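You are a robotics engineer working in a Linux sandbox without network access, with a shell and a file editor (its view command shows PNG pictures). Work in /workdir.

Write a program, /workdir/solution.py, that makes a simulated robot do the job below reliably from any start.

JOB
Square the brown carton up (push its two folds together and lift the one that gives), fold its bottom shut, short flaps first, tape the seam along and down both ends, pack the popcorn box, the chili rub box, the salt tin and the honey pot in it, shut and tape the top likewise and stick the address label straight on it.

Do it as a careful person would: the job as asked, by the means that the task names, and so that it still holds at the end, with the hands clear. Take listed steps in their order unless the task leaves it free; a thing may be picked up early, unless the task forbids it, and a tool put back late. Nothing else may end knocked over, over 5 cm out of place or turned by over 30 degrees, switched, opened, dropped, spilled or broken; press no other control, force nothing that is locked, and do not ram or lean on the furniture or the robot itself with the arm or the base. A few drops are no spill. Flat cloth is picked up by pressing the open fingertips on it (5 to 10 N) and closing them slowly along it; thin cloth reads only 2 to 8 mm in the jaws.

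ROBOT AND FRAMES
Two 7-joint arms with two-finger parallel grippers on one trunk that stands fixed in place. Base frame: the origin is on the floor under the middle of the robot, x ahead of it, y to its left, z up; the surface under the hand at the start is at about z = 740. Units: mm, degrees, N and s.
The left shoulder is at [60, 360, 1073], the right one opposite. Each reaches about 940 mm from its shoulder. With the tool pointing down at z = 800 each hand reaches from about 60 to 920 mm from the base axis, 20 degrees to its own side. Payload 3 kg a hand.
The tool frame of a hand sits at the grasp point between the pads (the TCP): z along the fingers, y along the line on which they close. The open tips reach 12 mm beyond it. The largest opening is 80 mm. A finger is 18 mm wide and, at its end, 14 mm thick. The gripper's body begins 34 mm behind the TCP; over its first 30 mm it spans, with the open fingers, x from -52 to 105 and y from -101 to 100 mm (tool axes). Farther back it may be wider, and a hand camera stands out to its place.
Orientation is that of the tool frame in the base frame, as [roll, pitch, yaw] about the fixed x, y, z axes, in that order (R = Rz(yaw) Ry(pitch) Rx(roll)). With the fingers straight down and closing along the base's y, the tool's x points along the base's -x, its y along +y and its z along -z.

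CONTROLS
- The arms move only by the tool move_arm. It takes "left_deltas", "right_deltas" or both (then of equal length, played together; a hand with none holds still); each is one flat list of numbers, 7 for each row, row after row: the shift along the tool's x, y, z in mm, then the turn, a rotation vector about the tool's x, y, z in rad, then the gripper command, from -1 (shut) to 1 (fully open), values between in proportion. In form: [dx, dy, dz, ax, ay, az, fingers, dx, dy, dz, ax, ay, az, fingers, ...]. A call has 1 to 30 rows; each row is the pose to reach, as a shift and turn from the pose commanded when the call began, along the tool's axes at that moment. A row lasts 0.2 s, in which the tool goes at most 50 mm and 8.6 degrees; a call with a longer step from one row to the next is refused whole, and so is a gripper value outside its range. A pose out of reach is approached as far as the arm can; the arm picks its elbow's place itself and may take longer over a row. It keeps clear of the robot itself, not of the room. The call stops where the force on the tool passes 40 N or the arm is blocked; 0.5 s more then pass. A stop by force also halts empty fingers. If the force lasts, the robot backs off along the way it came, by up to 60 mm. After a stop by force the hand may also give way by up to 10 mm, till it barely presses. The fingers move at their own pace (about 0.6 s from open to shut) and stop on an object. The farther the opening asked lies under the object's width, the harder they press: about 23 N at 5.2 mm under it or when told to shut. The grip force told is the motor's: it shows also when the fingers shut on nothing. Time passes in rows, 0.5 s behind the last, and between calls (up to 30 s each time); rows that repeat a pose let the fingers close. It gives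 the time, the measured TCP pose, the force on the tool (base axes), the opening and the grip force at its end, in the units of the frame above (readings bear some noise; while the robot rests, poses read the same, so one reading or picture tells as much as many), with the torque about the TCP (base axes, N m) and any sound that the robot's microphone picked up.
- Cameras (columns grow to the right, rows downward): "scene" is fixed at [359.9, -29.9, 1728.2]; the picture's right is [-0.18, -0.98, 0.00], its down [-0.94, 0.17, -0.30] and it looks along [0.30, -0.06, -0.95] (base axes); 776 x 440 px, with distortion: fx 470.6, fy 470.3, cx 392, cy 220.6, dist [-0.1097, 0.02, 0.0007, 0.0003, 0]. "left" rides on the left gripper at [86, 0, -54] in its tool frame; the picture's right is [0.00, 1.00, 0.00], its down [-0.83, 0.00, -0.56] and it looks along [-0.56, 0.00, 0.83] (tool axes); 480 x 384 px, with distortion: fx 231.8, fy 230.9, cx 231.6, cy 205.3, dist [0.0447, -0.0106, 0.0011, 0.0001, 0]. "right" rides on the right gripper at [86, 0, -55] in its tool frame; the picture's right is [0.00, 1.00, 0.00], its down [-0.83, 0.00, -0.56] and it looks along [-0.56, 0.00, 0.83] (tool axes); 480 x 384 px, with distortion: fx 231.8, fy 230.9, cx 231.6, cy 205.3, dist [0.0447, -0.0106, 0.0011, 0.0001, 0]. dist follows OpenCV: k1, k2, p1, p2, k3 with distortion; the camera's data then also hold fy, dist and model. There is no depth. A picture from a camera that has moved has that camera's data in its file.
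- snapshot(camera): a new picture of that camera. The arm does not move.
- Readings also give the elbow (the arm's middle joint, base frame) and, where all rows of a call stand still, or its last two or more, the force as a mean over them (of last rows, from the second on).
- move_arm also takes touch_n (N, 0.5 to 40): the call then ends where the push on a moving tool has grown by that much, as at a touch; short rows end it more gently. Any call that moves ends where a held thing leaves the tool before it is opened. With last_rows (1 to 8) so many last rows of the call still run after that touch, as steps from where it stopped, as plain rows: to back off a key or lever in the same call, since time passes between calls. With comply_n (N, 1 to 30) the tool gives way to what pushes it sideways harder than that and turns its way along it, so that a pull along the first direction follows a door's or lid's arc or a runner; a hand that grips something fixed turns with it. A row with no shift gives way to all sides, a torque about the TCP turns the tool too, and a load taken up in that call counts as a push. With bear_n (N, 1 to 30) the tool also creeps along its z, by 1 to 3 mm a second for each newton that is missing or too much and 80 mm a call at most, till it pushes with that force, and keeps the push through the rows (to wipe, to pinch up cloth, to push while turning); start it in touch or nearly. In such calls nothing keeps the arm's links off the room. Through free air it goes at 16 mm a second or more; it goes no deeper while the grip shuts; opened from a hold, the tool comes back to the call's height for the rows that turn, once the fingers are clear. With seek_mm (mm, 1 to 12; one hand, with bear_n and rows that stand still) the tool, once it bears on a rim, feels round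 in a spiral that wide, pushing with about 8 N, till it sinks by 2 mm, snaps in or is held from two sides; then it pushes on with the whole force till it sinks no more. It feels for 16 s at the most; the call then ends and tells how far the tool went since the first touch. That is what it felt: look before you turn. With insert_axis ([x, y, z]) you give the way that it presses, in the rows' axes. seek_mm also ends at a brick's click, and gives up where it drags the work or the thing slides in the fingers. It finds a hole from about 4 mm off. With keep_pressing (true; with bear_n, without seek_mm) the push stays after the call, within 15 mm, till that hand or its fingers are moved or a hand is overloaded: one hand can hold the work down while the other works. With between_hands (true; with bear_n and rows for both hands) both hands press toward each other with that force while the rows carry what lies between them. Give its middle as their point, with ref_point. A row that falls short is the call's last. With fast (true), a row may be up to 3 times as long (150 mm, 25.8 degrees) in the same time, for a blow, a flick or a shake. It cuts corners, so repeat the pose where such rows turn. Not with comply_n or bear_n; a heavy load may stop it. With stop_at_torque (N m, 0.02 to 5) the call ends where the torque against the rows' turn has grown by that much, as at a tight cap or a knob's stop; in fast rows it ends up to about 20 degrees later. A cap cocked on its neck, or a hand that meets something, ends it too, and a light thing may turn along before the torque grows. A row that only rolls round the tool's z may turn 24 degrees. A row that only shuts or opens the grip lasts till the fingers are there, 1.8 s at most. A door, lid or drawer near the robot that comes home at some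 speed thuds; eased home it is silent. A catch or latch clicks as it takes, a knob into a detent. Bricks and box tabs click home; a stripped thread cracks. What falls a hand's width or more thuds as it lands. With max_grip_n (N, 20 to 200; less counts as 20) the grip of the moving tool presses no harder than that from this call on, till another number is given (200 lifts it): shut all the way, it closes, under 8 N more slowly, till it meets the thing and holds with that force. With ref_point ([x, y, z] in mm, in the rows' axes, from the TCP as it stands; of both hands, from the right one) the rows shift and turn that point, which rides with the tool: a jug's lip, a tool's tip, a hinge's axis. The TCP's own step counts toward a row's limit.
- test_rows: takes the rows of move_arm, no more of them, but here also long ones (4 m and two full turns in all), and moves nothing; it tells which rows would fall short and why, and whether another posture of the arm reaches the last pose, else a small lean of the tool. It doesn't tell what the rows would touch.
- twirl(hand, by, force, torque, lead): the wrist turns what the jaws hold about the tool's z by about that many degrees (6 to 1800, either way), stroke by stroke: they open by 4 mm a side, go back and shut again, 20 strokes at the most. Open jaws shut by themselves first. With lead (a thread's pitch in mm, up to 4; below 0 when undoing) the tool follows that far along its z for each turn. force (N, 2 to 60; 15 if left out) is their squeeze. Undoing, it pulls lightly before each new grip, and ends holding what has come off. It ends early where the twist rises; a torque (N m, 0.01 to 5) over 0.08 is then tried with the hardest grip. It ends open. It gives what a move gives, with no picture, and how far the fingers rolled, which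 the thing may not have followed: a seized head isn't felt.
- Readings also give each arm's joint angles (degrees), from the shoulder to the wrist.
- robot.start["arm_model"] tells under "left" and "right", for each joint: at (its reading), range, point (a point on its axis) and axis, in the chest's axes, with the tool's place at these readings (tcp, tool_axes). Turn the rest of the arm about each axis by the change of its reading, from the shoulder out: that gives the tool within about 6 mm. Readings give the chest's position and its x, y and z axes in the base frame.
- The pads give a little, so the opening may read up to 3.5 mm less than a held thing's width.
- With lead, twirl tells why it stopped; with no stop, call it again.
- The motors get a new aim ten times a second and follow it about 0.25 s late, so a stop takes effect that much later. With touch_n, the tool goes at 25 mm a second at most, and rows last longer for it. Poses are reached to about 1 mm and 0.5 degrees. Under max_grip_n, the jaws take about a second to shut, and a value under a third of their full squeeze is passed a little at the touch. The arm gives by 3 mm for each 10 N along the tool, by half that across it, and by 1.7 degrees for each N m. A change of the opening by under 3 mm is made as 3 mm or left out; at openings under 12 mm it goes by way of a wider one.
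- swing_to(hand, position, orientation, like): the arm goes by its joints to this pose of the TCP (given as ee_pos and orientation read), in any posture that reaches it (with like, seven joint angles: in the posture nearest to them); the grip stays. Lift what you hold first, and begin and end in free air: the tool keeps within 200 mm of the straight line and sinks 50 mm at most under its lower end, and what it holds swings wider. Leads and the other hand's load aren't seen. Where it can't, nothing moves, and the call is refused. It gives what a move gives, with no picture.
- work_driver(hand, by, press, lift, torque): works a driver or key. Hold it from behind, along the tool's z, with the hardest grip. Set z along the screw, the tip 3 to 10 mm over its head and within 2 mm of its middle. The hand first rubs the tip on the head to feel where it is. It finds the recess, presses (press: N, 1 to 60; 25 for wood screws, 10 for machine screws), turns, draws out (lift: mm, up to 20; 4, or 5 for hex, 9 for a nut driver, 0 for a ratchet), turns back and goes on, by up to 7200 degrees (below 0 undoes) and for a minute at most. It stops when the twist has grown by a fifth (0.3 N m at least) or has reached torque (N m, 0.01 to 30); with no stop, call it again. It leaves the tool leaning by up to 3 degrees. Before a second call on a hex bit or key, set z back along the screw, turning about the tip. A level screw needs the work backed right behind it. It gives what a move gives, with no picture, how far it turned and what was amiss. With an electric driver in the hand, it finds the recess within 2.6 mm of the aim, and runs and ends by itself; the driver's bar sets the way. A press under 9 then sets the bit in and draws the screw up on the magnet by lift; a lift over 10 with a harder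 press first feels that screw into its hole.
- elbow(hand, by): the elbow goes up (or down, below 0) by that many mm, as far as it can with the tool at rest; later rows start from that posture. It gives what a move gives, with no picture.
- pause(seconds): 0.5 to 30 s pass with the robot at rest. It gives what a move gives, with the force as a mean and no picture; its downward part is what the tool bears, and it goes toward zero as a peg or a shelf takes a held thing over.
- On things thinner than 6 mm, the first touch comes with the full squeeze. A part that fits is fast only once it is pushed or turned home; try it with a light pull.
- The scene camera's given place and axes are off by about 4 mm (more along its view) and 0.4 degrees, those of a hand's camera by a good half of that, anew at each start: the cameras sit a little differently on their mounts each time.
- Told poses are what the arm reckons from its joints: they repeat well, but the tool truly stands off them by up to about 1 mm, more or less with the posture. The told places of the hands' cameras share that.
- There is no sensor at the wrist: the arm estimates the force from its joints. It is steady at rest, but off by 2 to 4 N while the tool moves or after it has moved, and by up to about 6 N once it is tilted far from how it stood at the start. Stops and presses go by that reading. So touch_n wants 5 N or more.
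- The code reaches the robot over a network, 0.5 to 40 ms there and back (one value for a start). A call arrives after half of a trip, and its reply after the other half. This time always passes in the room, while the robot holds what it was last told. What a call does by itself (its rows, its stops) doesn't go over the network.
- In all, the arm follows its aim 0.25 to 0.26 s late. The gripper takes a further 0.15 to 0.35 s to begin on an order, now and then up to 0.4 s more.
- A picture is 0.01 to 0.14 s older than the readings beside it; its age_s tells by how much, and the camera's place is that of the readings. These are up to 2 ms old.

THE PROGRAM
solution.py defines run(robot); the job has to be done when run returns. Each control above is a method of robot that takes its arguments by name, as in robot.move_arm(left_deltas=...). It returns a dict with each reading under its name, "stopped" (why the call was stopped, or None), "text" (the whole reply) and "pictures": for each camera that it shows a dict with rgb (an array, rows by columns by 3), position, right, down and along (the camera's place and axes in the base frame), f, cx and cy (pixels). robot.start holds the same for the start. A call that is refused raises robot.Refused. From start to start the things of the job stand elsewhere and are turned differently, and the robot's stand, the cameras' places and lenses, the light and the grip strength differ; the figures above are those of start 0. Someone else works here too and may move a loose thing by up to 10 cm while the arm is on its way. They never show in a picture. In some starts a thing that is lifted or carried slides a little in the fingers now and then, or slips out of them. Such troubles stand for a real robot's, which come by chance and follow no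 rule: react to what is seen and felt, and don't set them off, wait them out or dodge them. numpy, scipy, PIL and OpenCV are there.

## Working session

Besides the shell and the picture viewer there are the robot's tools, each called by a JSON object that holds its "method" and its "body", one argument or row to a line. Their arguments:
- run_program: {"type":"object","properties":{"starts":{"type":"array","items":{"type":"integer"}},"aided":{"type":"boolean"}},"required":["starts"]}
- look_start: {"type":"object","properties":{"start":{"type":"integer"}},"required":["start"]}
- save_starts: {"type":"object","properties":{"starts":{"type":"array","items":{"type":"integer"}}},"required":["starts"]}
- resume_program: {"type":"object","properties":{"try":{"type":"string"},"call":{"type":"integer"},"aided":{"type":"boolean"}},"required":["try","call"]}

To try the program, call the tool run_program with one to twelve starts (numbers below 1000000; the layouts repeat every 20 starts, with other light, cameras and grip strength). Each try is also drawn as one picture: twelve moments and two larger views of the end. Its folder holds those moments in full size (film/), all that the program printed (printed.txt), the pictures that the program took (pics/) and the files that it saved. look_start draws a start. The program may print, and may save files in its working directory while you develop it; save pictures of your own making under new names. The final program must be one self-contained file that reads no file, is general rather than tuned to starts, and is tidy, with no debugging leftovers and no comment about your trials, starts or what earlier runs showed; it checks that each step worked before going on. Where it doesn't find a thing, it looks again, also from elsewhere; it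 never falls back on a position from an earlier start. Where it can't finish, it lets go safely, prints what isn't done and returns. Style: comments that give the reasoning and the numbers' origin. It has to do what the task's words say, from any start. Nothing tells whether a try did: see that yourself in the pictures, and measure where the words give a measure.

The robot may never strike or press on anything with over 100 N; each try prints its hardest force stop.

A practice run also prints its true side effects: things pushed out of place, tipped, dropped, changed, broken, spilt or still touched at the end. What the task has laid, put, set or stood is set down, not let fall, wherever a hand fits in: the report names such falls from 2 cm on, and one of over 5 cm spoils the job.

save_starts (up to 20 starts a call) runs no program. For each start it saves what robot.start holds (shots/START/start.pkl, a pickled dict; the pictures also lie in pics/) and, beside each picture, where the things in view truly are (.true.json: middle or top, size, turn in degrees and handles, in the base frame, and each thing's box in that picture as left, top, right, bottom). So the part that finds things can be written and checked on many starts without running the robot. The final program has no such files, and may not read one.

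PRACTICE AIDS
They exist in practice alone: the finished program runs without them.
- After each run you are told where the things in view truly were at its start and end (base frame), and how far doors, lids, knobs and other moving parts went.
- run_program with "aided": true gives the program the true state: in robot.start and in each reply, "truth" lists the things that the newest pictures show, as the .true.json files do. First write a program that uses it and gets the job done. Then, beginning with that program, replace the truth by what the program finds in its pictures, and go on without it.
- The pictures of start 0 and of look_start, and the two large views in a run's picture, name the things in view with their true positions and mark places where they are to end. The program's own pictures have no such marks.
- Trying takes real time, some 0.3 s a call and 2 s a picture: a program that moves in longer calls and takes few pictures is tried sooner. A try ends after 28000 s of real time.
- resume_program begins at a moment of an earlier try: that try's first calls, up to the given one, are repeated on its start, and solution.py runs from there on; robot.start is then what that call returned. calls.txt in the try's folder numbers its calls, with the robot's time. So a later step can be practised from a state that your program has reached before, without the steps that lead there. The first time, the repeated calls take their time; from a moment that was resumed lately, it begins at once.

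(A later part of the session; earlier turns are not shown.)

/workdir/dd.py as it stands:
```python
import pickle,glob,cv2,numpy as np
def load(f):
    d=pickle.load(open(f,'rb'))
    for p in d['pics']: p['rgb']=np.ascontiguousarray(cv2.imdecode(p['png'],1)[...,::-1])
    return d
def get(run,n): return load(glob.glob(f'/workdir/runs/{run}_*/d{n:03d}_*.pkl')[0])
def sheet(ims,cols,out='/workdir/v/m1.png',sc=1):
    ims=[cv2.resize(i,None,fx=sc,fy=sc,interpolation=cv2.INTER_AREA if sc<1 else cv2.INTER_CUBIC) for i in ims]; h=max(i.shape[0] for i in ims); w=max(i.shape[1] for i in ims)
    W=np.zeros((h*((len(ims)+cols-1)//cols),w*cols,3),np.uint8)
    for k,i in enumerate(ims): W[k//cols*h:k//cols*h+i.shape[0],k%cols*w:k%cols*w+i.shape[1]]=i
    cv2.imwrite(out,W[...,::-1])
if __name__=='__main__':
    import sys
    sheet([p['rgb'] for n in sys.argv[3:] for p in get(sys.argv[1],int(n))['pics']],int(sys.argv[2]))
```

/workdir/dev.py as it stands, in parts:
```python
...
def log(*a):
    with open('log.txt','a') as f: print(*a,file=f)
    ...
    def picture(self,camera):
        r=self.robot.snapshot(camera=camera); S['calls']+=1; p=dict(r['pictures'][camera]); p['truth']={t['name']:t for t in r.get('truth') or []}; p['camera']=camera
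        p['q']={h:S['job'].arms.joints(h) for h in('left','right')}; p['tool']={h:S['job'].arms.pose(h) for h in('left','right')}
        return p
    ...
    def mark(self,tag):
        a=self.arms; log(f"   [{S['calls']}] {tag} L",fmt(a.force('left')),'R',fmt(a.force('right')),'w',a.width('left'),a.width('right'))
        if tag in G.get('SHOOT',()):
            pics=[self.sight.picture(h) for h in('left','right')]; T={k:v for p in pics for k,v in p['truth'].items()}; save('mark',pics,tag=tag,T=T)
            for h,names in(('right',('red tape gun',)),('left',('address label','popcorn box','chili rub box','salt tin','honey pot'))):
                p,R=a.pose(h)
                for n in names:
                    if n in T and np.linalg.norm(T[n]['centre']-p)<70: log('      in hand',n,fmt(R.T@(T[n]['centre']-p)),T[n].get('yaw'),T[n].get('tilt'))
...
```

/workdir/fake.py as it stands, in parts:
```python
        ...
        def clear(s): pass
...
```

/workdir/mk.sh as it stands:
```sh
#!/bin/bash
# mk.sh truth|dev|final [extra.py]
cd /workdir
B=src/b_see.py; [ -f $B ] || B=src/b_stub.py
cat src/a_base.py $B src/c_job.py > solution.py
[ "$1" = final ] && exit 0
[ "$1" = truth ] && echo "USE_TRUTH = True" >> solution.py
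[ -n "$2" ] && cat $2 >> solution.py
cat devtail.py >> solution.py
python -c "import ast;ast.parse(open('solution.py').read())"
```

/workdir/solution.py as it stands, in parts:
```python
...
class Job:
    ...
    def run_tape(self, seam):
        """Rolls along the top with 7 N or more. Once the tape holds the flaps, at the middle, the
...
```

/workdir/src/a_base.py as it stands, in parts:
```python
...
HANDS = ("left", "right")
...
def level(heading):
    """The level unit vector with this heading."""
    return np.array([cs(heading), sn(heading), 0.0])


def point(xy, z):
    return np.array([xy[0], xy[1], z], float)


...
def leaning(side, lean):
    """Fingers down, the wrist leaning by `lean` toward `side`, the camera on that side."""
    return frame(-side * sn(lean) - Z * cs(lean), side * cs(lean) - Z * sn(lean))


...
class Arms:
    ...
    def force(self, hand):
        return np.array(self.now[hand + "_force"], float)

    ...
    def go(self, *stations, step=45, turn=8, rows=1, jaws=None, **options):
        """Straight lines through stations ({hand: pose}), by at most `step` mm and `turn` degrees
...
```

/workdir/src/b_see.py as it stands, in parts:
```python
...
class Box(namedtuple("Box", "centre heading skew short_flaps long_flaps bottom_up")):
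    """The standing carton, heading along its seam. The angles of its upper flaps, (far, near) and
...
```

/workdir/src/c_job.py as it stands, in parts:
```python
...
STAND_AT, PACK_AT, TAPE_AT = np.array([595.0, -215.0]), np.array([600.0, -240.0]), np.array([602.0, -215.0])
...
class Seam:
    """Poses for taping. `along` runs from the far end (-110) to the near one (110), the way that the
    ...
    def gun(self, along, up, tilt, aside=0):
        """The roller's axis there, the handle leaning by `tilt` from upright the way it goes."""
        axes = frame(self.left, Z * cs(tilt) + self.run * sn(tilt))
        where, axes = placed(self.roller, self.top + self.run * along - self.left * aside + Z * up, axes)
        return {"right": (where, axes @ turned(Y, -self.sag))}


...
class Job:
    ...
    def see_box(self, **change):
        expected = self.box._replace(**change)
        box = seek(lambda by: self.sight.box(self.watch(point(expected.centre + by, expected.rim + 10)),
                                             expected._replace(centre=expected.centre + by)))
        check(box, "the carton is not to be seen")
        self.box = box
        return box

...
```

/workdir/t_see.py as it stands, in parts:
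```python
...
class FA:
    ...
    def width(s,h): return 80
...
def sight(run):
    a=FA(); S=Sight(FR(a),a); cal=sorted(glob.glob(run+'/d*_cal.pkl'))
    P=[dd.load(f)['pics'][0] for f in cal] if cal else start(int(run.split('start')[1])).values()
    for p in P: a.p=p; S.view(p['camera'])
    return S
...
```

View /workdir/v/m1.png

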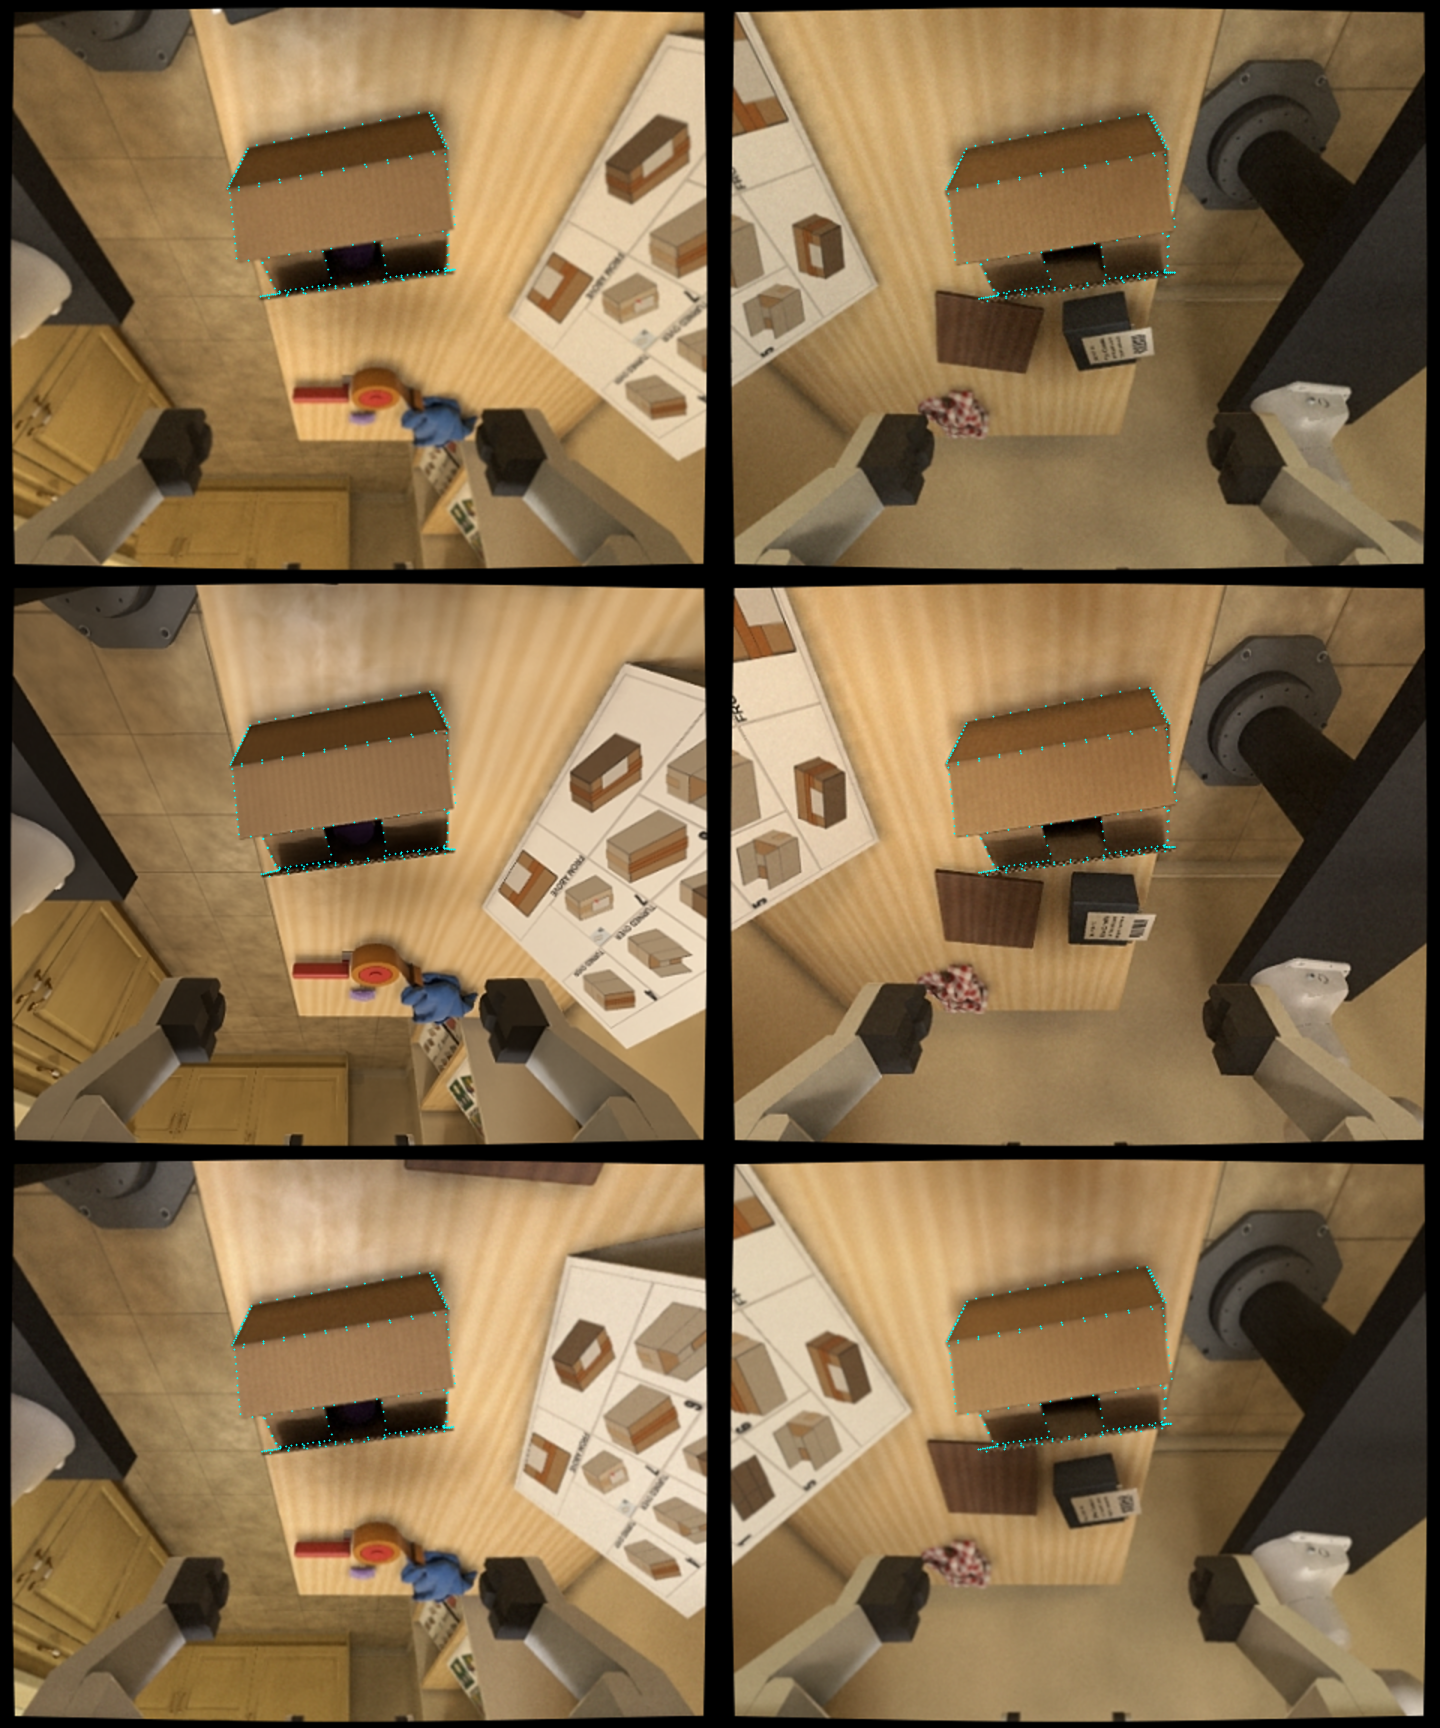

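```bash
cd /workdir; for s in 41 42 47 48 60 65 69 71 72; do echo "== $s"; grep "sag\|stick_tape:1048\|cut_tape:1079\|cut_tape.*snap\|feel run_tape\|LET\|STOP" runs/071_start$s/log.txt | grep -v "stow_good" | sed 's/L ([^)]*) //' | cut -c1-170; done
```

```text
== 41
   [31] pop_sleeve:825 STOP row 6 (left hand): passed its limit at 40 N (the readings are from after the stop)  
LET GO Trouble('stopped in row 6 (left hand): the force on the tool passed its limit at 40 N (the readings are from after the stop); the commanded pose is now the measure
   sag 0.25
    . [129] stick_tape:1048 R (7.4,2.6,-5.2) 78.7 22.8 rip, rip
   feel run_tape 9 (0.4,-0.4,3.8,11)
   feel run_tape -11 (10.2,13.5,16.6)
    . [144] cut_tape:1079 R (-1.8,1,-4.2) 79.8 22.8 rip, rip
    . [151] cut_tape:1087 R (0.3,1.9,-6) 79.8 22.1 snap
LET GO Trouble('the honey pot is no longer under the hand')
LET GO Trouble('the long flaps stand up again')
LET GO Trouble('the long flaps stand up again')
LET GO Trouble('the long flaps hang out again')
LET GO Trouble('the long flaps stand up again')
   sag 0.0
    . [441] stick_tape:1048 R (7.5,4.7,-5.6) 78.7 22.8 rip, rip
   feel run_tape 12 (1.5,1.6,8.2)
   feel run_tape -9 (13.9,17.1)
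    . [454] cut_tape:1079 R (-2.7,2,-2.1) 80.0 22.3 rip, rip, snap, rip
    . [461] cut_tape:1087 R (2.5,1.6,-6) 80.0 21.9 snap
== 42
   sag 0.0
    . [114] stick_tape:1048 R (4.6,-1.3,-4.8) 79.2 22.5 rip, rip
   feel run_tape 9 (0.2,1.7,3,8.7)
   feel run_tape -13 (9.7,14.9,15.9,19.1)
    . [130] cut_tape:1079 R (-8,-3.1,-0.8) 79.9 21.9 rip, rip
    . [137] cut_tape:1087 R (-1.4,-1.7,-5.5) 79.9 21.9 snap
   sag 0.0
    . [316] stick_tape:1048 R (4.3,-2,-5.6) 79.3 22.6 rip, rip
   feel run_tape 12 (-0.8,0.1,7)
   feel run_tape -11 (8.6,14,17.4)
    . [330] cut_tape:1079 R (-7,-5.6,-2.7) 80.0 21.9 rip, rip
    . [331] cut_tape:1083 R (-4.1,-2.3,-2.4) 80.0 21.9 snap, rip, snap, rip
    . [333] cut_tape:1087 R (-1.4,-4.1,-2) 80.0 21.9 snap
== 47
   sag 2.25
    . [115] stick_tape:1048 R (3,-0.6,-7.6) 78.5 22.9 rip, rip
   feel run_tape 9 (1.5,2.1,5.7,13.3)
   feel run_tape -11 (7.7,12.8,16)
    . [130] cut_tape:1079 R (-3.1,-0.5,-3.6) 80.0 23.1 rip
    . [137] cut_tape:1087 R (-1.8,-1.4,-6.5) 80.0 22.1 snap
   sag 1.75
    . [318] stick_tape:1048 R (2.8,-0.8,-7.2) 78.8 23.1 rip, rip
   feel run_tape 9 (1.5,2.3,6.8,14.1)
   feel run_tape -9 (11.1,16.3)
    . [332] cut_tape:1079 R (-5,-1,-3.6) 80.0 23.1 rip, rip, snap, rip
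    . [339] cut_tape:1087 R (0.7,-0.2,-5.3) 80.0 22.1 snap
== 48
   sag -1.5
    . [113] stick_tape:1048 R (2.9,-2.3,-5.2) 79.2 22.6 rip, rip
   feel run_tape 9 (0.3,0,4.2,11.5)
   feel run_tape -9 (11.1,16)
    . [127] cut_tape:1079 R (-8.4,-4.3,-4.1) 80.0 22.3 rip, rip
    . [131] cut_tape:1083 R (-0.9,-3.3,-5.3) 80.0 22.0 snap
LET GO Trouble('stopped in row 6 (left hand): the held thing left the tool; the commanded pose is now the measured one')
   [223] take_good:1130 STOP  ['left hand out of reach, approached as far as the arm can: row 10 (row 10: the arm is stretched; short by 6.0 mm and 5.0 degrees)'] 
LET GO OutOfReach('a pose is out of reach')
   [225] let_go:1342 STOP  ['left hand out of reach, approached as far as the arm can: row 1 (row 1: the arm is stretched; short by 19.0 mm and 0.0 degrees)'] 
   [227] let_go:1345 STOP  ['left hand out of reach, approached as far as the arm can: row 1 (row 1: the arm is stretched; short by 20.0 mm and 0.0 degrees)'] 
   [238] take_good:1130 STOP  ['left hand out of reach, approached as far as the arm can: row 10 (row 10: the arm is stretched; short by 7.0 mm and 5.0 degrees)'] 
LET GO OutOfReach('a pose is out of reach')
   [240] let_go:1342 STOP  ['left hand out of reach, approached as far as the arm can: row 1 (row 1: the arm is stretched; short by 11.0 mm and 0.0 degrees)'] 
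   [242] let_go:1345 STOP  ['left hand out of reach, approached as far as the arm can: row 1 (row 1: the arm is stretched; short by 18.0 mm and 0.0 degrees)'] 
   [253] take_good:1130 STOP  ['left hand out of reach, approached as far as the arm can: row 10 (row 10: the arm is stretched; short by 7.0 mm and 5.0 degrees)'] 
LET GO OutOfReach('a pose is out of reach')
   [255] let_go:1342 STOP  ['left hand out of reach, approached as far as the arm can: row 1 (row 1: the arm is stretched; short by 11.0 mm and 0.0 degrees)'] 
   [257] let_go:1345 STOP  ['left hand out of reach, approached as far as the arm can: row 1 (row 1: the arm is stretched; short by 18.0 mm and 0.0 degrees)'] 
   [268] take_good:1130 STOP  ['left hand out of reach, approached as far as the arm can: row 10 (row 10: the arm is stretched; short by 7.0 mm and 5.0 degrees)'] 
LET GO OutOfReach('a pose is out of reach')
   [270] let_go:1342 STOP  ['left hand out of reach, approached as far as the arm can: row 1 (row 1: the arm is stretched; short by 20.0 mm and 0.0 degrees)'] 
   [272] let_go:1345 STOP  ['left hand out of reach, approached as far as the arm can: row 1 (row 1: the arm is stretched; short by 11.0 mm and 0.0 degrees)'] 
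== 60
   sag 0.5
    . [114] stick_tape:1048 R (3.2,1.8,-6.5) 78.6 22.6 rip, rip
   feel run_tape 9 (-0.2,-0.3,2,7.9)
   feel run_tape -11 (8.2,13.1,16.2)
    . [129] cut_tape:1079 R (-5.8,0.8,-4.5) 79.7 22.7 rip, rip
    . [136] cut_tape:1087 R (-3.5,0.5,-5.5) 79.7 22.1 snap
LET GO Trouble('the popcorn box is not in the jaws')
LET GO Trouble('the chili rub box is not between the fingers')
   sag 0.0
    . [354] stick_tape:1048 R (1.4,3.7,-8.2) 78.9 22.7 rip, rip
   feel run_tape 12 (2.2,2,7.4)
   feel run_tape -11 (12,15.3,18.9)
    . [368] cut_tape:1079 R (-8.1,2,-5.2) 80.0 22.4 rip, rip, snap, rip
    . [375] cut_tape:1087 R (-1.3,2,-7.3) 80.0 21.9 snap
== 65
   [32] pop_sleeve:825 STOP row 6 (left hand): passed its limit at 40 N (the readings are from after the stop)  
LET GO Trouble('stopped in row 6 (left hand): the force on the tool passed its limit at 40 N (the readings are from after the stop); the commanded pose is now the measure
   sag 1.25
    . [130] stick_tape:1048 R (5.3,-0.1,-3.6) 79.2 22.6 rip, rip
   feel run_tape 9 (-0.8,-1.9,1.5,7.6)
   feel run_tape -13 (7.5,12.6,15.8,19.1)
    . [146] cut_tape:1079 R (-7.5,-1.8,-2) 79.9 21.8 rip, rip
    . [153] cut_tape:1087 R (-0.4,-0.6,-2) 79.9 21.8 snap
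LET GO Trouble('the long flaps stand up again')
LET GO Trouble('the long flaps stand up again')
LET GO Trouble('the long flaps stand up again')
LET GO Trouble('the long flaps stand up again')
LET GO Trouble('the long flaps stand up again')
== 69
   sag -0.25
    . [113] stick_tape:1048 R (3.5,3.2,-5.7) 78.8 22.5 rip, rip
   feel run_tape 9 (1.3,1.2,0.9,8.8)
   feel run_tape -11 (8.8,13.9,16.8)
    . [128] cut_tape:1079 R (-8.8,1.8,-3.6) 79.7 22.1 rip, rip
    . [135] cut_tape:1087 R (-2.8,2.8,-4.7) 79.7 22.0 snap
   sag -0.25
    . [316] stick_tape:1048 R (2.1,3.4,-4.3) 79.0 22.5 rip, rip
   feel run_tape 9 (1,0.6,4.5,11.5)
   feel run_tape -9 (11,16.2)
    . [330] cut_tape:1079 R (-9.1,0.7,-2.3) 79.9 22.1 rip, rip, snap, rip
    . [337] cut_tape:1087 R (-2.4,3,-4.3) 79.9 22.0 snap
== 71
   [32] pop_sleeve:825 STOP row 6 (right hand): passed its limit at 40 N (the readings are from after the stop)  
LET GO Trouble('stopped in row 6 (right hand): the force on the tool passed its limit at 40 N (the readings are from after the stop); the commanded pose is now the measur
   sag 0.25
    . [130] stick_tape:1048 R (1.3,-5,-6.3) 78.8 22.3 rip, rip
   feel run_tape 7 (0.6,0.4,-0.2,6,11.3)
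   feel run_tape -11 (8.1,13.2,16.5)
    . [146] cut_tape:1079 R (-8.6,-4.1,-3.5) 79.8 22.1 rip, rip
    . [153] cut_tape:1087 R (-3.8,-2.3,-5.6) 79.8 21.9 snap
LET GO Trouble('the long flaps stand up again')
LET GO Trouble('the long flaps stand up again')
LET GO Trouble('the long flaps stand up again')
LET GO Trouble('the long flaps stand up again')
LET GO Trouble('the long flaps stand up again')
== 72
   sag 0.25
    . [114] stick_tape:1048 R (2.7,-0.6,-5.3) 78.8 22.6 rip, rip
   feel run_tape 9 (1.5,1,3.5,10.8)
   feel run_tape -13 (7.6,12.2,15.9,19)
    . [130] cut_tape:1079 R (-6.8,-2.2,-1.8) 79.5 22.2 rip, rip
    . [137] cut_tape:1087 R (-1.4,-1.2,-4.6) 79.5 21.8 snap
   [231] take_good:1141 STOP row 5 (left hand): the held thing left the tool  
LET GO Trouble('stopped in row 5 (left hand): the held thing left the tool; the commanded pose is now the measured one')
   sag -0.25
    . [336] stick_tape:1048 R (4.2,1.1,-4.5) 78.8 22.6 rip, rip
   feel run_tape 9 (1.3,0.7,4.3,11.7)
   feel run_tape -11 (10.2,15.7,19.1)
    . [351] cut_tape:1079 R (-8.7,-2.3,-2.6) 79.5 22.2 rip, rip, snap, rip
    . [358] cut_tape:1087 R (-1.5,-1.7,-3) 79.5 21.8 snap
```

```bash
cd /workdir; grep -c "run_tape.*snap" runs/071_*/log.txt; sed -n '820,828p' solution.py; ls runs/071_start64 | grep -v "^d0"; ls runs/071_start64/film; cat runs/071_start64/printed.txt | cut -c1-200; for s in 41 65 71; do grep -B4 "pop_sleeve:825" runs/071_start$s/log.txt | cut -c1-200; done
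```

```text
runs/071_start41/log.txt:0
runs/071_start42/log.txt:0
runs/071_start47/log.txt:0
runs/071_start48/log.txt:0
runs/071_start60/log.txt:0
runs/071_start64/log.txt:4
runs/071_start65/log.txt:0
runs/071_start69/log.txt:0
runs/071_start71/log.txt:0
runs/071_start72/log.txt:0
            far = fold + u * (221 + 150 * cs(ring) - squeeze) + Z * (2 + 150 * (sn(ring) - sn(2)) + up)
            return {"left": placed(INNER_EDGE, fold + u * (squeeze - 1) + Z * (1.5 + up_left), leaning(-u, 0)),
                    "right": placed(OUTER_EDGE, far, leaning(-u, 0))}

        arms.go(both(2, -15, 120, 120), jaws={"left": 50, "right": 50})
        arms.go(both(2, -15), step=20)
        squeeze = arms.feel(lambda s: both(2, s), (-6, *range(4, 28, 2)),
                            lambda: (arms.force("right") - arms.force("left")) @ u / 2, 25)
        check(squeeze is not None, "the folds give no resistance")
calls.txt
film
film.png
log.txt
pics
printed.txt
solution.py
00_0s.png
01_38s.png
02_78s.png
03_122s.png
04_191s.png
05_265s.png
06_413s.png
07_573s.png
08_752s.png
09_883s.png
10_1034s.png
11_1156s.png
Trouble as I tape the bottom: the tape has not gone down the near end
Trouble as I pack the salt tin: the salt tin is not between the fingers
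Trouble as I tape the top: the tape has not gone down the near end
Trouble as I tape the top: the tape does not stick to the carton's end
Trouble as I tape the top: the tape does not stick to the carton's end
Trouble as I tape the top: the tape has not gone down the near end
Trouble as I tape the top: the tape does not stick to the carton's end
Not done: tape the top; put the tape gun back; stick the label on
      q (33,38,8,71,4,64,-52) (-33,9,26,114,9,60,-102) aimerr ['(0.2,0.4,-0.1)', '(-0,0,-0.2)']
   feel drag_sleeve -2.5 (3.9,8.1)
[29] d6 sleeve  ((554.7,-198.7),-59.8,2) ERR (-0.3,-0,0.2,0) s[0.78]
      q (37,41,8,67,4,64,-48) (-40,6,28,118,10,60,-108) aimerr ['(-0.8,-0.3,-0.2)', '(0.5,0.1,0.7)']
   [31] pop_sleeve:825 STOP row 6 (left hand): passed its limit at 40 N (the readings are from after the stop)  
      q (33,38,9,71,4,63,-52) (-37,10,31,114,8,60,-101) aimerr ['(0.3,0.3,-0.1)', '(0.4,0,-0.7)']
   feel drag_sleeve -4 (2.8,5.3,8.2)
[30] d6 sleeve  ((550.2,-198.1),-59.2,2.4) ERR (-1.1,2.6,-0.2,0.4) s[0.75]
      q (36,41,11,67,2,64,-47) (-40,6,28,118,10,60,-108) aimerr ['(0.5,-0.1,-0.3)', '(-0.1,-0.3,0.4)']
   [32] pop_sleeve:825 STOP row 6 (left hand): passed its limit at 40 N (the readings are from after the stop)  
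      q (32,38,10,72,3,63,-52) (-37,10,30,114,8,60,-101) aimerr ['(0.2,0.1,0.1)', '(0.2,0.3,0)']
   feel drag_sleeve -4 (3.7,5.8,9.7)
[30] d6 sleeve  ((558.9,-200),-59.8,1.7) ERR (-1.1,1.8,0.2,-0.3) s[0.84]
      q (35,41,11,67,2,64,-47) (-40,6,28,118,10,60,-108) aimerr ['(-0.8,-0,0.2)', '(-0.2,-0,0)']
   [32] pop_sleeve:825 STOP row 6 (right hand): passed its limit at 40 N (the readings are from after the stop)  
```

```bash
cd /workdir; python - <<'E'
import dd,glob,cv2
ims=[]
for n in (15,49):
    d=dd.load(glob.glob(f'runs/071_start64/d{n:03d}*')[0])
    for p in d['pics']: ims.append(cv2.resize(p['rgb'][20:260,110:370],None,fx=2.5,fy=2.5,interpolation=cv2.INTER_CUBIC))
    print({k:{a:b for a,b in v.items() if a not in('box','name')} for k,v in d['T'].items() if 'tape' in k})
dd.sheet(ims,2)
E
sed -n 105,125p runs/071_start64/calls.txt | cut -c1-200
```

```text
{}
{}
105 210.0 s snapshot
106 211.5 s move_arm
107 214.3 s move_arm
108 216.4 s move_arm
109 218.3 s move_arm
110 222.7 s move_arm
111 222.7 s snapshot
112 225.6 s move_arm
113 226.9 s move_arm
114 230.2 s move_arm
115 233.2 s move_arm
116 234.7 s move_arm
117 235.6 s move_arm
118 236.3 s move_arm
119 237.0 s move_arm
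120 237.8 s move_arm
121 242.1 s move_arm
122 243.8 s move_arm
123 248.1 s move_arm
124 249.0 s move_arm
125 251.0 s move_arm
```

View /workdir/v/m1.png

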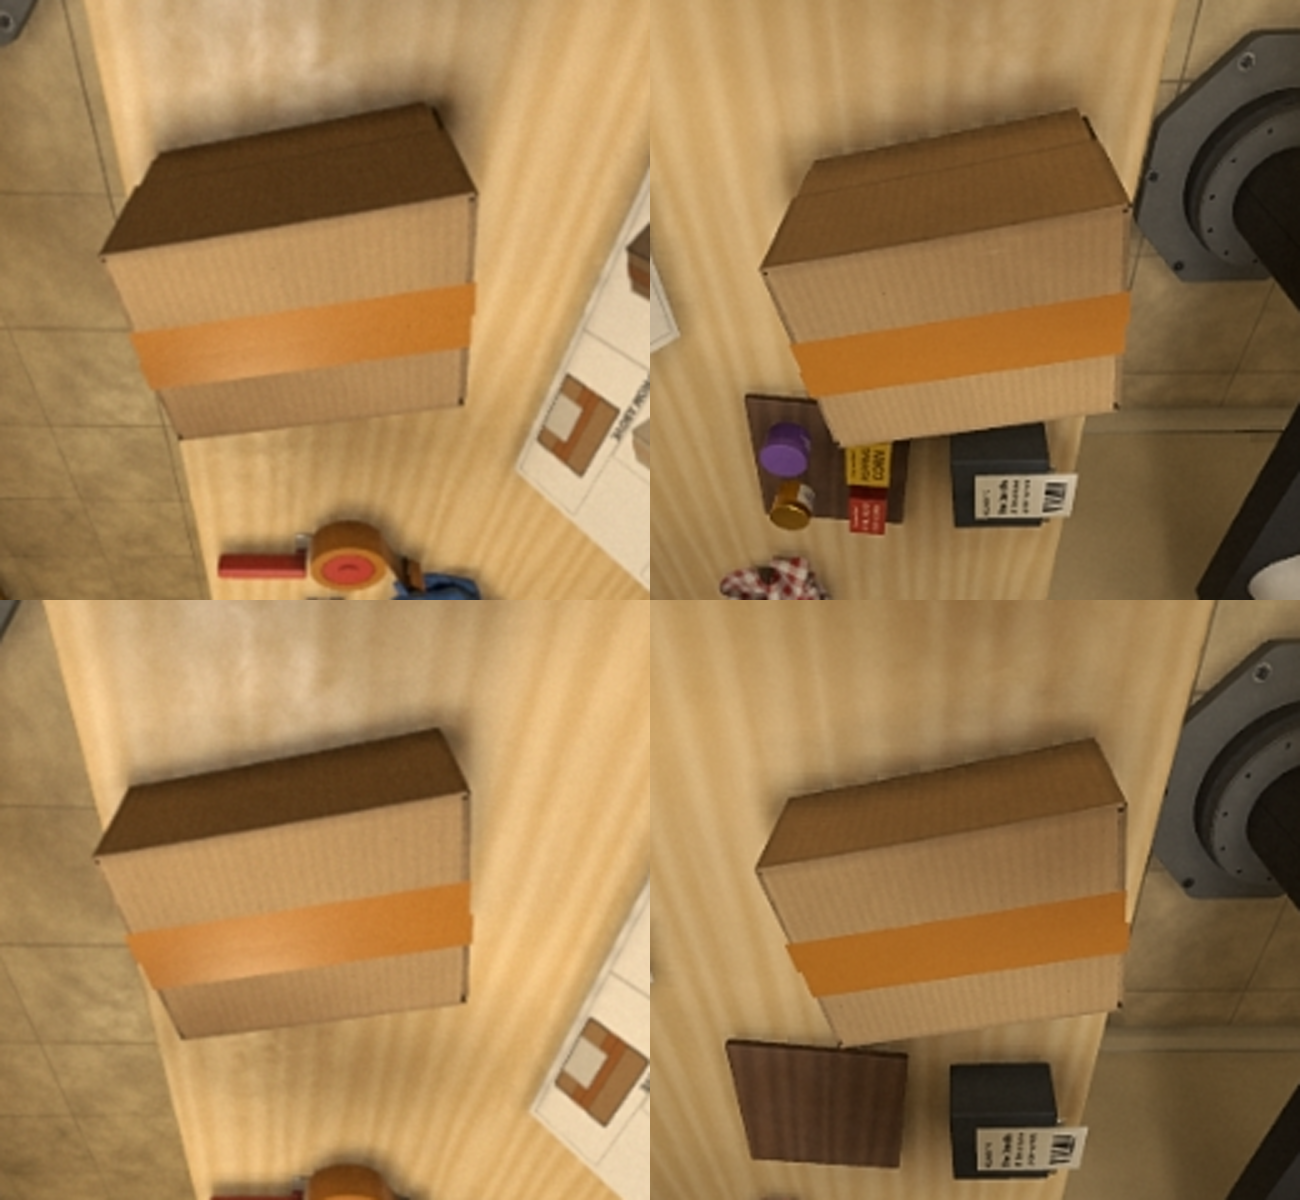

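View /workdir/runs/071_start64/film.png

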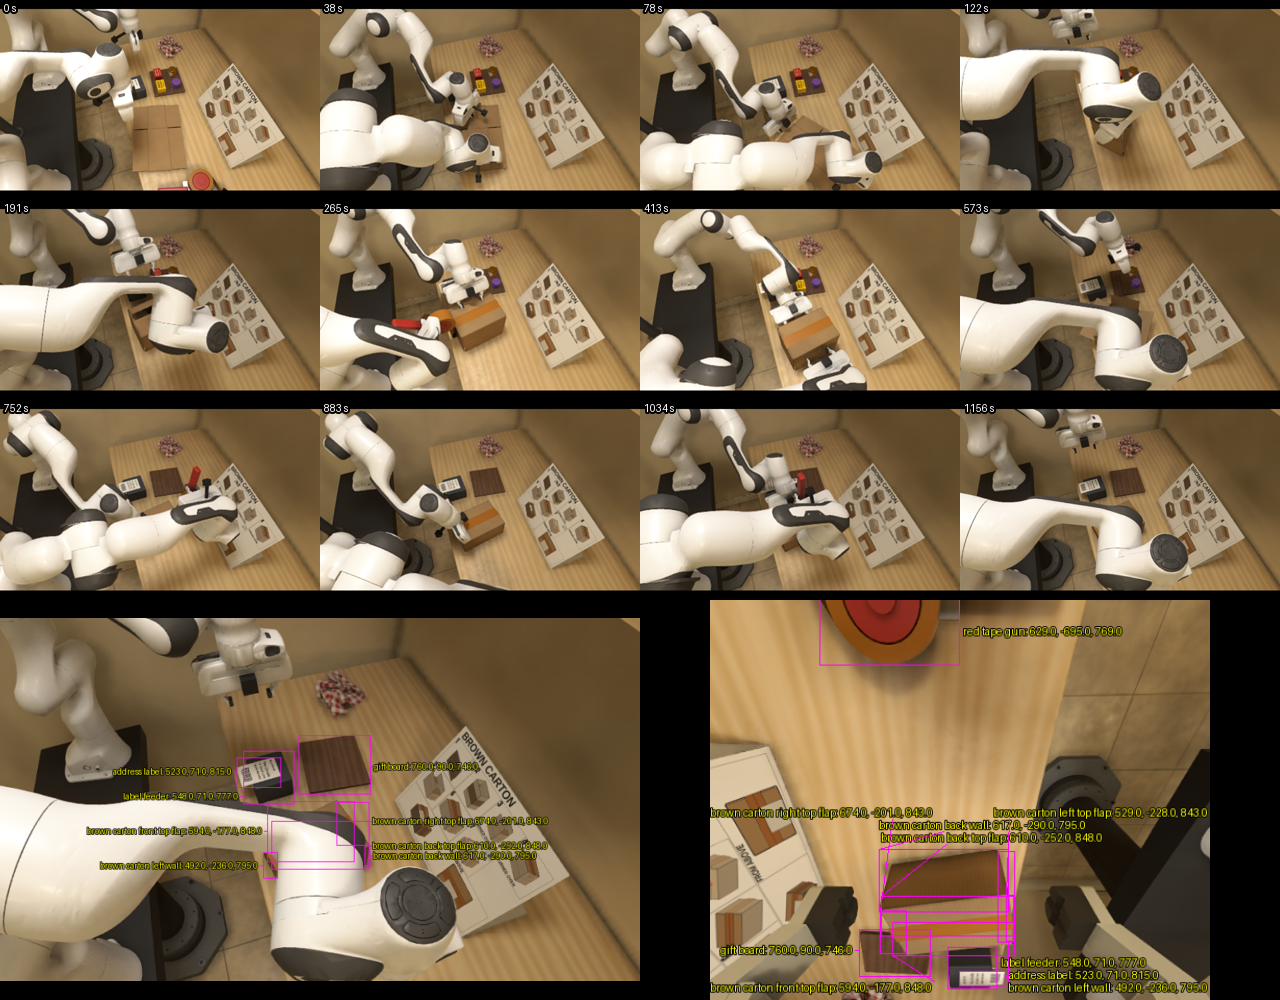

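```bash
cd /workdir; cat > x7.py <<'E'
def ends(job,tag='ends'):
    import dev
    a=job.arms; b=job.box; top=point(b.centre,b.rim); u=level(b.heading); v=level(b.heading+90)
    with suppress(OutOfReach):
        a.go({"right":(top+190*u-60*v+130*Z,leaning(-v,0)),"left":(top-230*u+90*v+130*Z,leaning(v,0))},jaws={"left":80,"right":80})
    dev.SAVE('mark',[job.sight.picture(h) for h in HANDS],tag=tag)
def experiment(robot):
    job=Job(robot); job.box=Box(TAPE_AT,10.,0.,(90,90),(90,90),True)
    job.see_box(); ends(job)
    print(job.arms.now['text'][:1500])
E
./mk.sh dev x7.py; grep -n "box" runs/071_start69/log.txt | cut -c1-100 | head -12
```

```text
16:[69] d9 box  ((589.6,-213.2),58,-15.6,(-0.3,-0.1),(0.3,-0.2),True) ERR (0,0.7,-0,-0.5,-0.3,0.5,0.
18:[77] d10 box  ((589.9,-208.6),58.2,-0.6,(85.4,94.3),(1,-0.7),True) ERR (-0.9,2.6,0.2,-0.2,-2,0.2,
20:[86] d11 box  ((600.9,-214.3),10.2,-1,(87.5,96.2),(-0.7,0.2),True) ERR (-0.6,0.4,0.2,-0.3,0.2,2.2
22:[94] d12 box  ((600.5,-213.7),10.2,-1.6,(90,90),(50.6,51.4),True) ERR (-0.3,1.1,0.2,-0.4,2,-3.9,-
43:[145] d15 box  ((602.9,-212.3),10.8,-2.1,(90,90),(90,90),True) ERR (1.2,1.6,0.8,-0.8,0,-3.8,-0.3,
45:   feel flip_box 71 (2.9,6.8,11.3,15.3)
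46:[165] d16 box  ((619.9,-338.8),-0.2,1,(-0.1,1.9),(-2.2,1),False) ERR (-0.8,1.9,-0.2,-0.3,-0.1,1.9
48:[175] d17 box  ((600.3,-239.2),54.5,1.1,(-0.3,0.5),(0.9,-0.4),False) ERR (-0.5,0.5,-0.5,-0.2,-0.3
50:[183] d18 box  ((599.6,-236.1),54.8,1.3,(-0.1,0.1),(-70.1,-67.6),False) ERR (-0.5,1.6,0.8,-0,-0.1
52:[186] d19 good popcorn box None ERR ((711,8),-2) s[0.58, 0.69, 0.65, 0.58]
53:[188] d20 good popcorn box ((711.3,8.4),-2.4,752,38) ERR (0.3,0.4,-0.4) s[1.0, 0.79, 0.7, 0.72]
54:[190] d21 good popcorn box ((711.6,9.4),-2.3,752,38) ERR (0.6,1.4,-0.3) s[0.97, 0.78, 0.79, 0.89]
```

{"method": "resume_program", "body": {
  "try": "071_start64",
  "call": 151,
  "aided": true
}}

```text
start 64: the program ran to its end; ended at 306 s after 6 calls; force stops 0; side effects: none; picture: runs/072_start64/film.png
truly, at the start (base frame, mm): brown carton middle [614.0, -172.0, 742.0], turned -104.0 degrees; popcorn box middle [706.0, 43.0, 771.0], turned -97.0 degrees; brown carton inside top [568.0, -160.0, 818.0], turned -104.0 degrees; chili rub box middle [718.0, 148.0, 768.0], turned -97.0 degrees; salt tin middle [801.0, 34.0, 772.0], turned -97.0 degrees; honey pot middle [813.0, 134.0, 775.0], turned -97.0 degrees; address label middle [523.0, 71.0, 815.0], turned -88.0 degrees; label feeder middle [548.0, 71.0, 777.0], turned -88.0 degrees; brown carton back bottom flap middle [488.0, -294.0, 751.0], turned to 0.0 degrees (shut 90.0, open 0.0); brown carton front bottom flap middle [525.0, -149.0, 742.0], turned to 0.0 degrees (shut 90.0, open 0.0); brown carton left bottom flap middle [538.0, -116.0, 748.0], turned to 0.0 degrees (shut 90.0, open 0.0); gift board middle [760.0, 90.0, 746.0], turned -97.0 degrees; brown carton back wall middle [576.0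, -317.0, 751.0], turned to 178.0 degrees (shut 90.0, open 0.0); brown carton left wall middle [622.0, -138.0, 748.0], turned to 2.0 degrees (shut 90.0, open 0.0); brown carton right wall middle [568.0, -351.0, 744.0], turned to 2.0 degrees (shut 90.0, open 0.0); brown carton back top flap middle [665.0, -340.0, 751.0], turned to 0.0 degrees (shut 90.0, open 0.0)
truly, at the end (base frame, mm): brown carton middle [589.0, -137.0, 869.0], turned -170.0 degrees; popcorn box middle [706.0, 43.0, 771.0], turned -97.0 degrees; brown carton inside top [603.0, -213.0, 916.0], turned -170.0 degrees; chili rub box middle [718.0, 148.0, 768.0], turned -97.0 degrees; salt tin middle [801.0, 34.0, 772.0], turned -97.0 degrees; honey pot middle [813.0, 134.0, 775.0], turned -97.0 degrees; address label middle [523.0, 71.0, 815.0], turned -88.0 degrees; brown carton left bottom flap middle [674.0, -199.0, 916.0], turned to 92.6 degrees (shut 90.0, open 0.0); brown carton left wall middle [712.0, -193.0, 869.0], turned to 89.0 degrees (shut 90.0, open 0.0); brown carton right bottom flap middle [529.0, -226.0, 917.0], turned to 92.2 degrees (shut 90.0, open 0.0); brown carton back bottom flap middle [607.0, -251.0, 922.0], turned to 90.1 degrees (shut 90.0, open 0.0); brown carton right wall middle [492.0, -232.0, 869.0], turned to 89.0 degrees (shut 90.0, open 0.0); brown carton front bottom flap middle [596.0, -175.0, 922.0], turned to 90.4 degrees (shut 90.0, open 0.0); brown carton back wall middle [614.0, -289.0, 869.0], turned to 91.0 degrees (shut 90.0, open 0.0); brown carton left top flap middle [712.0, -193.0, 782.0], turned to 0.0 degrees (shut 90.0, open 0.0); carton leaflet middle [974.0, -317.0, 873.0], turned -92.0 degrees
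truly, parts that move: brown carton back bottom flap turns from 90 (shut) to 0 (open) degrees: 0 at the start, -0.1 to 90.4 on the way, 90.1 at the end; brown carton front bottom flap turns from 90 (shut) to 0 (open) degrees: 0 at the start, 0 to 90.5 on the way, 90.4 at the end; brown carton left bottom flap turns from 90 (shut) to 0 (open) degrees: 0 at the start, 0 to 147.6 on the way, 92.6 at the end; brown carton back wall turns from 90 (shut) to 0 (open) degrees: 178 at the start, 45 to 178 on the way, 91 at the end; brown carton left wall turns from 90 (shut) to 0 (open) degrees: 2 at the start, 2 to 135 on the way, 89 at the end; brown carton right wall turns from 90 (shut) to 0 (open) degrees: 2 at the start, 2 to 135 on the way, 89 at the end; brown carton back top flap turns from 90 (shut) to 0 (open) degrees: 0 at the start, 0 to 1.6 on the way, 0.8 at the end; brown carton front top flap turns from 90 (shut) to 0 (open) degrees: 0 at the start, 0 to 2 on the way, 2 at the end
time: 305.7
left_ee_pos: [360.9, -168.1, 1053.0]
left_orientation: [179.7, 0.2, 100.4]
left_force: [1.0, 0.8, -0.3]
left_ft_torque: [-0.01, 0.04, 0.13]
left_width: 80.0
left_finger_force: 0.0
left_joint angles: [43.2, 11.6, 18.3, 107.1, -4.4, 61.7, -16.3]
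left_elbow: [144.1, 244.9, 1366.9]
right_ee_pos: [800.2, -237.4, 1052.7]
right_orientation: [179.9, 0.3, -79.3]
right_force: [-0.2, 0.5, 0.8]
right_ft_torque: [-0.31, 0.03, 0.0]
right_width: 80.0
right_finger_force: 0.1
right_joint angles: [-8.9, 44.8, 31.3, 60.0, -21.5, 80.5, -82.5]
right_elbow: [336.0, -360.1, 1247.9]
left joints allow a turn about the tool's z of: [190.0, -140.0]
right joints allow a turn about the tool's z of: [200.0, -130.0]
chest position: [-0.0, 0.1, 1073.1]
chest axes: [[1.0, 0.0001, 0.0001], [-0.0001, 1.0, -0.0002], [-0.0001, 0.0002, 1.0]]
```

```bash
cd /workdir; cat > se.py <<'E'
import dd,glob,cv2,sys
ims=[]
for r in sys.argv[1:]:
  for f in sorted(glob.glob(f'runs/{r}*/d*_mark.pkl')):
    d=dd.load(f)
    if d['tag']=='ends':
        l,r_=d['pics']; ims+=[l['rgb'][30:270,240:480],r_['rgb'][30:270,240:480]]
dd.sheet(ims,4 if len(ims)>2 else 2,sc=1.5 if len(ims)>2 else 2.5)
E
python se.py 072
```

```text
(no output)
```

View /workdir/v/m1.png

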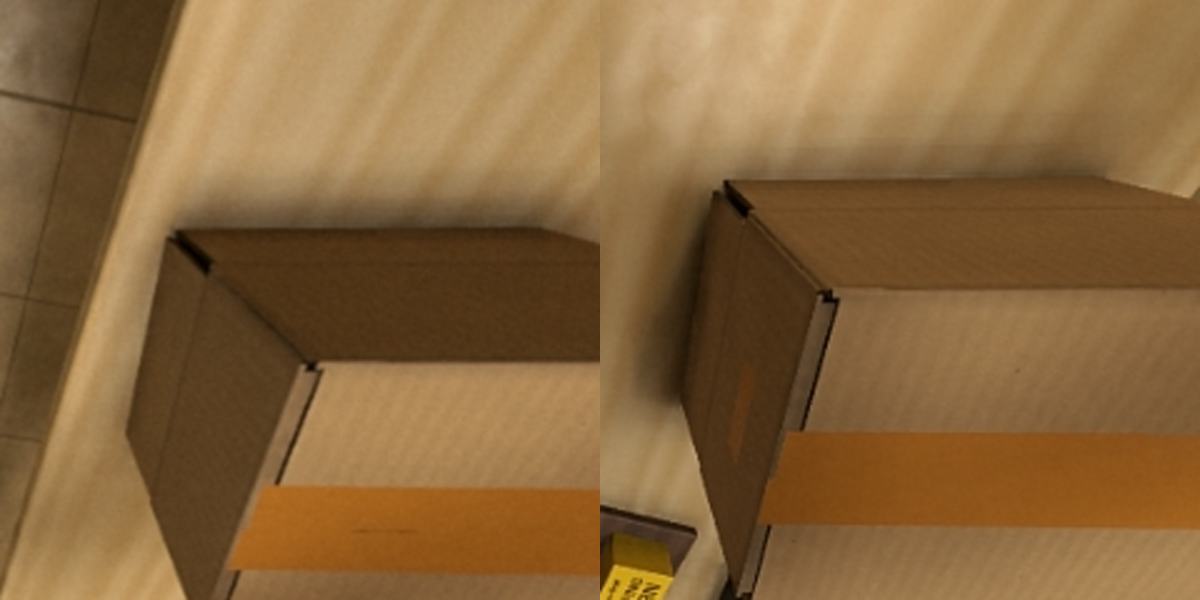

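```bash
cd /workdir; cat > x7.py <<'E'
import dev
def ends(job,tag='ends'):
    a=job.arms; b=job.box; top=point(b.centre,b.rim); u=level(b.heading); v=level(b.heading+90)
    with suppress(OutOfReach):
        a.go({"right":(top+190*u-60*v+130*Z,leaning(-v,0)),"left":(top-230*u+90*v+130*Z,leaning(v,0))},jaws={"left":80,"right":80})
    dev.SAVE('mark',[job.sight.picture(h) for h in HANDS],tag=tag)
def tr(a,seam,*at,**k):
    a.sounds.clear(); a.go(seam.gun(*at),**k); f=a.force('right'); t=np.array(a.now['right_ft_torque'])
    dev.log(at,'F run %.1f z %.1f'%(f@seam.run,f[2]),'T %.2f'%(t@seam.left),'w',a.width('right'),a.now['right_finger_force'],'L %.1f'%(a.force('left')@seam.run),a.sounds)
def experiment(robot):
    job=Job(robot); job.box=Box(np.array([603.1,-216.2]),10.,0.,(90,90),(90,90),True)
    a=job.arms; a.opening['right']=0; seam=Seam(job.box); seam.sag=9.5
    for s in (-128,-126,-124,-122,-120,-118,-116,-114,-112,-109,-106): tr(a,seam,s,-47,-10)
    for z in range(-44,-10,3): tr(a,seam,-106,z,-10)
    tr(a,seam,-135,-14,-10,step=5)
    dev.SAVE('mark',[job.sight.picture(h) for h in HANDS],tag='x')
E
./mk.sh dev x7.py
```

```text
(no output)
```

{"method": "resume_program", "body": {
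  "try": "071_start64",
  "call": 113,
  "aided": true
}}

```text
start 64: the program crashed; ended at 227 s after 0 calls; force stops 0; side effects: parcel back bottom is still touched; parcel front bottom is still touched; parcel gun is still touched; picture: runs/073_start64/film.png
truly, at the start (base frame, mm): brown carton middle [614.0, -172.0, 742.0], turned -104.0 degrees; popcorn box middle [706.0, 43.0, 771.0], turned -97.0 degrees; brown carton inside top [568.0, -160.0, 818.0], turned -104.0 degrees; chili rub box middle [718.0, 148.0, 768.0], turned -97.0 degrees; salt tin middle [801.0, 34.0, 772.0], turned -97.0 degrees; honey pot middle [813.0, 134.0, 775.0], turned -97.0 degrees; address label middle [523.0, 71.0, 815.0], turned -88.0 degrees; label feeder middle [548.0, 71.0, 777.0], turned -88.0 degrees; brown carton back bottom flap middle [488.0, -294.0, 751.0], turned to 0.0 degrees (shut 90.0, open 0.0); brown carton front bottom flap middle [525.0, -149.0, 742.0], turned to 0.0 degrees (shut 90.0, open 0.0); brown carton left bottom flap middle [538.0, -116.0, 748.0], turned to 0.0 degrees (shut 90.0, open 0.0); gift board middle [760.0, 90.0, 746.0], turned -97.0 degrees; brown carton back wall middle [576.0, -317.0, 751.0], turned to 178.0 degrees (shut 90.0, open 0.0); brown carton left wall middle [622.0, -138.0, 748.0], turned to 2.0 degrees (shut 90.0, open 0.0); brown carton right wall middle [568.0, -351.0, 744.0], turned to 2.0 degrees (shut 90.0, open 0.0); brown carton back top flap middle [665.0, -340.0, 751.0], turned to 0.0 degrees (shut 90.0, open 0.0)
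truly, at the end (base frame, mm): brown carton middle [590.0, -141.0, 869.0], turned -170.0 degrees; popcorn box middle [706.0, 43.0, 771.0], turned -97.0 degrees; brown carton inside top [603.0, -217.0, 916.0], turned -170.0 degrees; chili rub box middle [718.0, 148.0, 768.0], turned -97.0 degrees; salt tin middle [801.0, 34.0, 772.0], turned -97.0 degrees; honey pot middle [813.0, 134.0, 775.0], turned -97.0 degrees; address label middle [523.0, 71.0, 815.0], turned -88.0 degrees; brown carton right bottom flap middle [530.0, -230.0, 917.0], turned to 92.3 degrees (shut 90.0, open 0.0); red tape gun middle [800.0, -182.0, 1007.0], turned -163.0 degrees; brown carton right wall middle [492.0, -236.0, 869.0], turned to 89.0 degrees (shut 90.0, open 0.0); brown carton back bottom flap middle [608.0, -255.0, 922.0], turned to 90.3 degrees (shut 90.0, open 0.0); brown carton front bottom flap middle [597.0, -179.0, 922.0], turned to 90.3 degrees (shut 90.0, open 0.0); brown carton back wall middle [615.0, -293.0, 869.0], turned to 91.0 degrees (shut 90.0, open 0.0); brown carton left bottom flap middle [675.0, -204.0, 918.0], turned to 90.0 degrees (shut 90.0, open 0.0); brown carton right top flap middle [492.0, -236.0, 781.0], turned to -0.0 degrees (shut 90.0, open 0.0); brown carton back top flap middle [614.0, -292.0, 778.0], turned to 1.6 degrees (shut 90.0, open 0.0)
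truly, parts that move: brown carton back bottom flap turns from 90 (shut) to 0 (open) degrees: 0 at the start, -0.1 to 90.3 on the way, 90.3 at the end; brown carton front bottom flap turns from 90 (shut) to 0 (open) degrees: 0 at the start, 0 to 90.3 on the way, 90.3 at the end; brown carton left bottom flap turns from 90 (shut) to 0 (open) degrees: 0 at the start, 0 to 147.6 on the way, 90 at the end; brown carton back wall turns from 90 (shut) to 0 (open) degrees: 178 at the start, 45 to 178 on the way, 91 at the end; brown carton left wall turns from 90 (shut) to 0 (open) degrees: 2 at the start, 2 to 135 on the way, 89 at the end; brown carton right wall turns from 90 (shut) to 0 (open) degrees: 2 at the start, 2 to 135 on the way, 89 at the end; brown carton back top flap turns from 90 (shut) to 0 (open) degrees: 0 at the start, 0 to 1.6 on the way, 1.6 at the end; brown carton front top flap turns from 90 (shut) to 0 (open) degrees: 0 at the start, 0 to 1.3 on the way, 0.3 at the end
Traceback (most recent call last):
  File "solution.py", line 1386, in <module>
    import dev
ModuleNotFoundError: No module named 'dev'
```

```bash
cd /workdir; cat runs/073*/log.txt; python - <<'E'
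import dd,glob,cv2
d=dd.load(glob.glob('runs/071_start64/d014*')[0]); d2=dd.load(glob.glob('runs/073*/d*mark.pkl')[0])
dd.sheet([d['pics'][0]['rgb']]+[p['rgb'] for p in d2['pics']],3,sc=1.1)
E
```

```text
cat: 'runs/073*/log.txt': No such file or directory
Traceback (most recent call last):
  File "<stdin>", line 2, in <module>
IndexError: list index out of range
```

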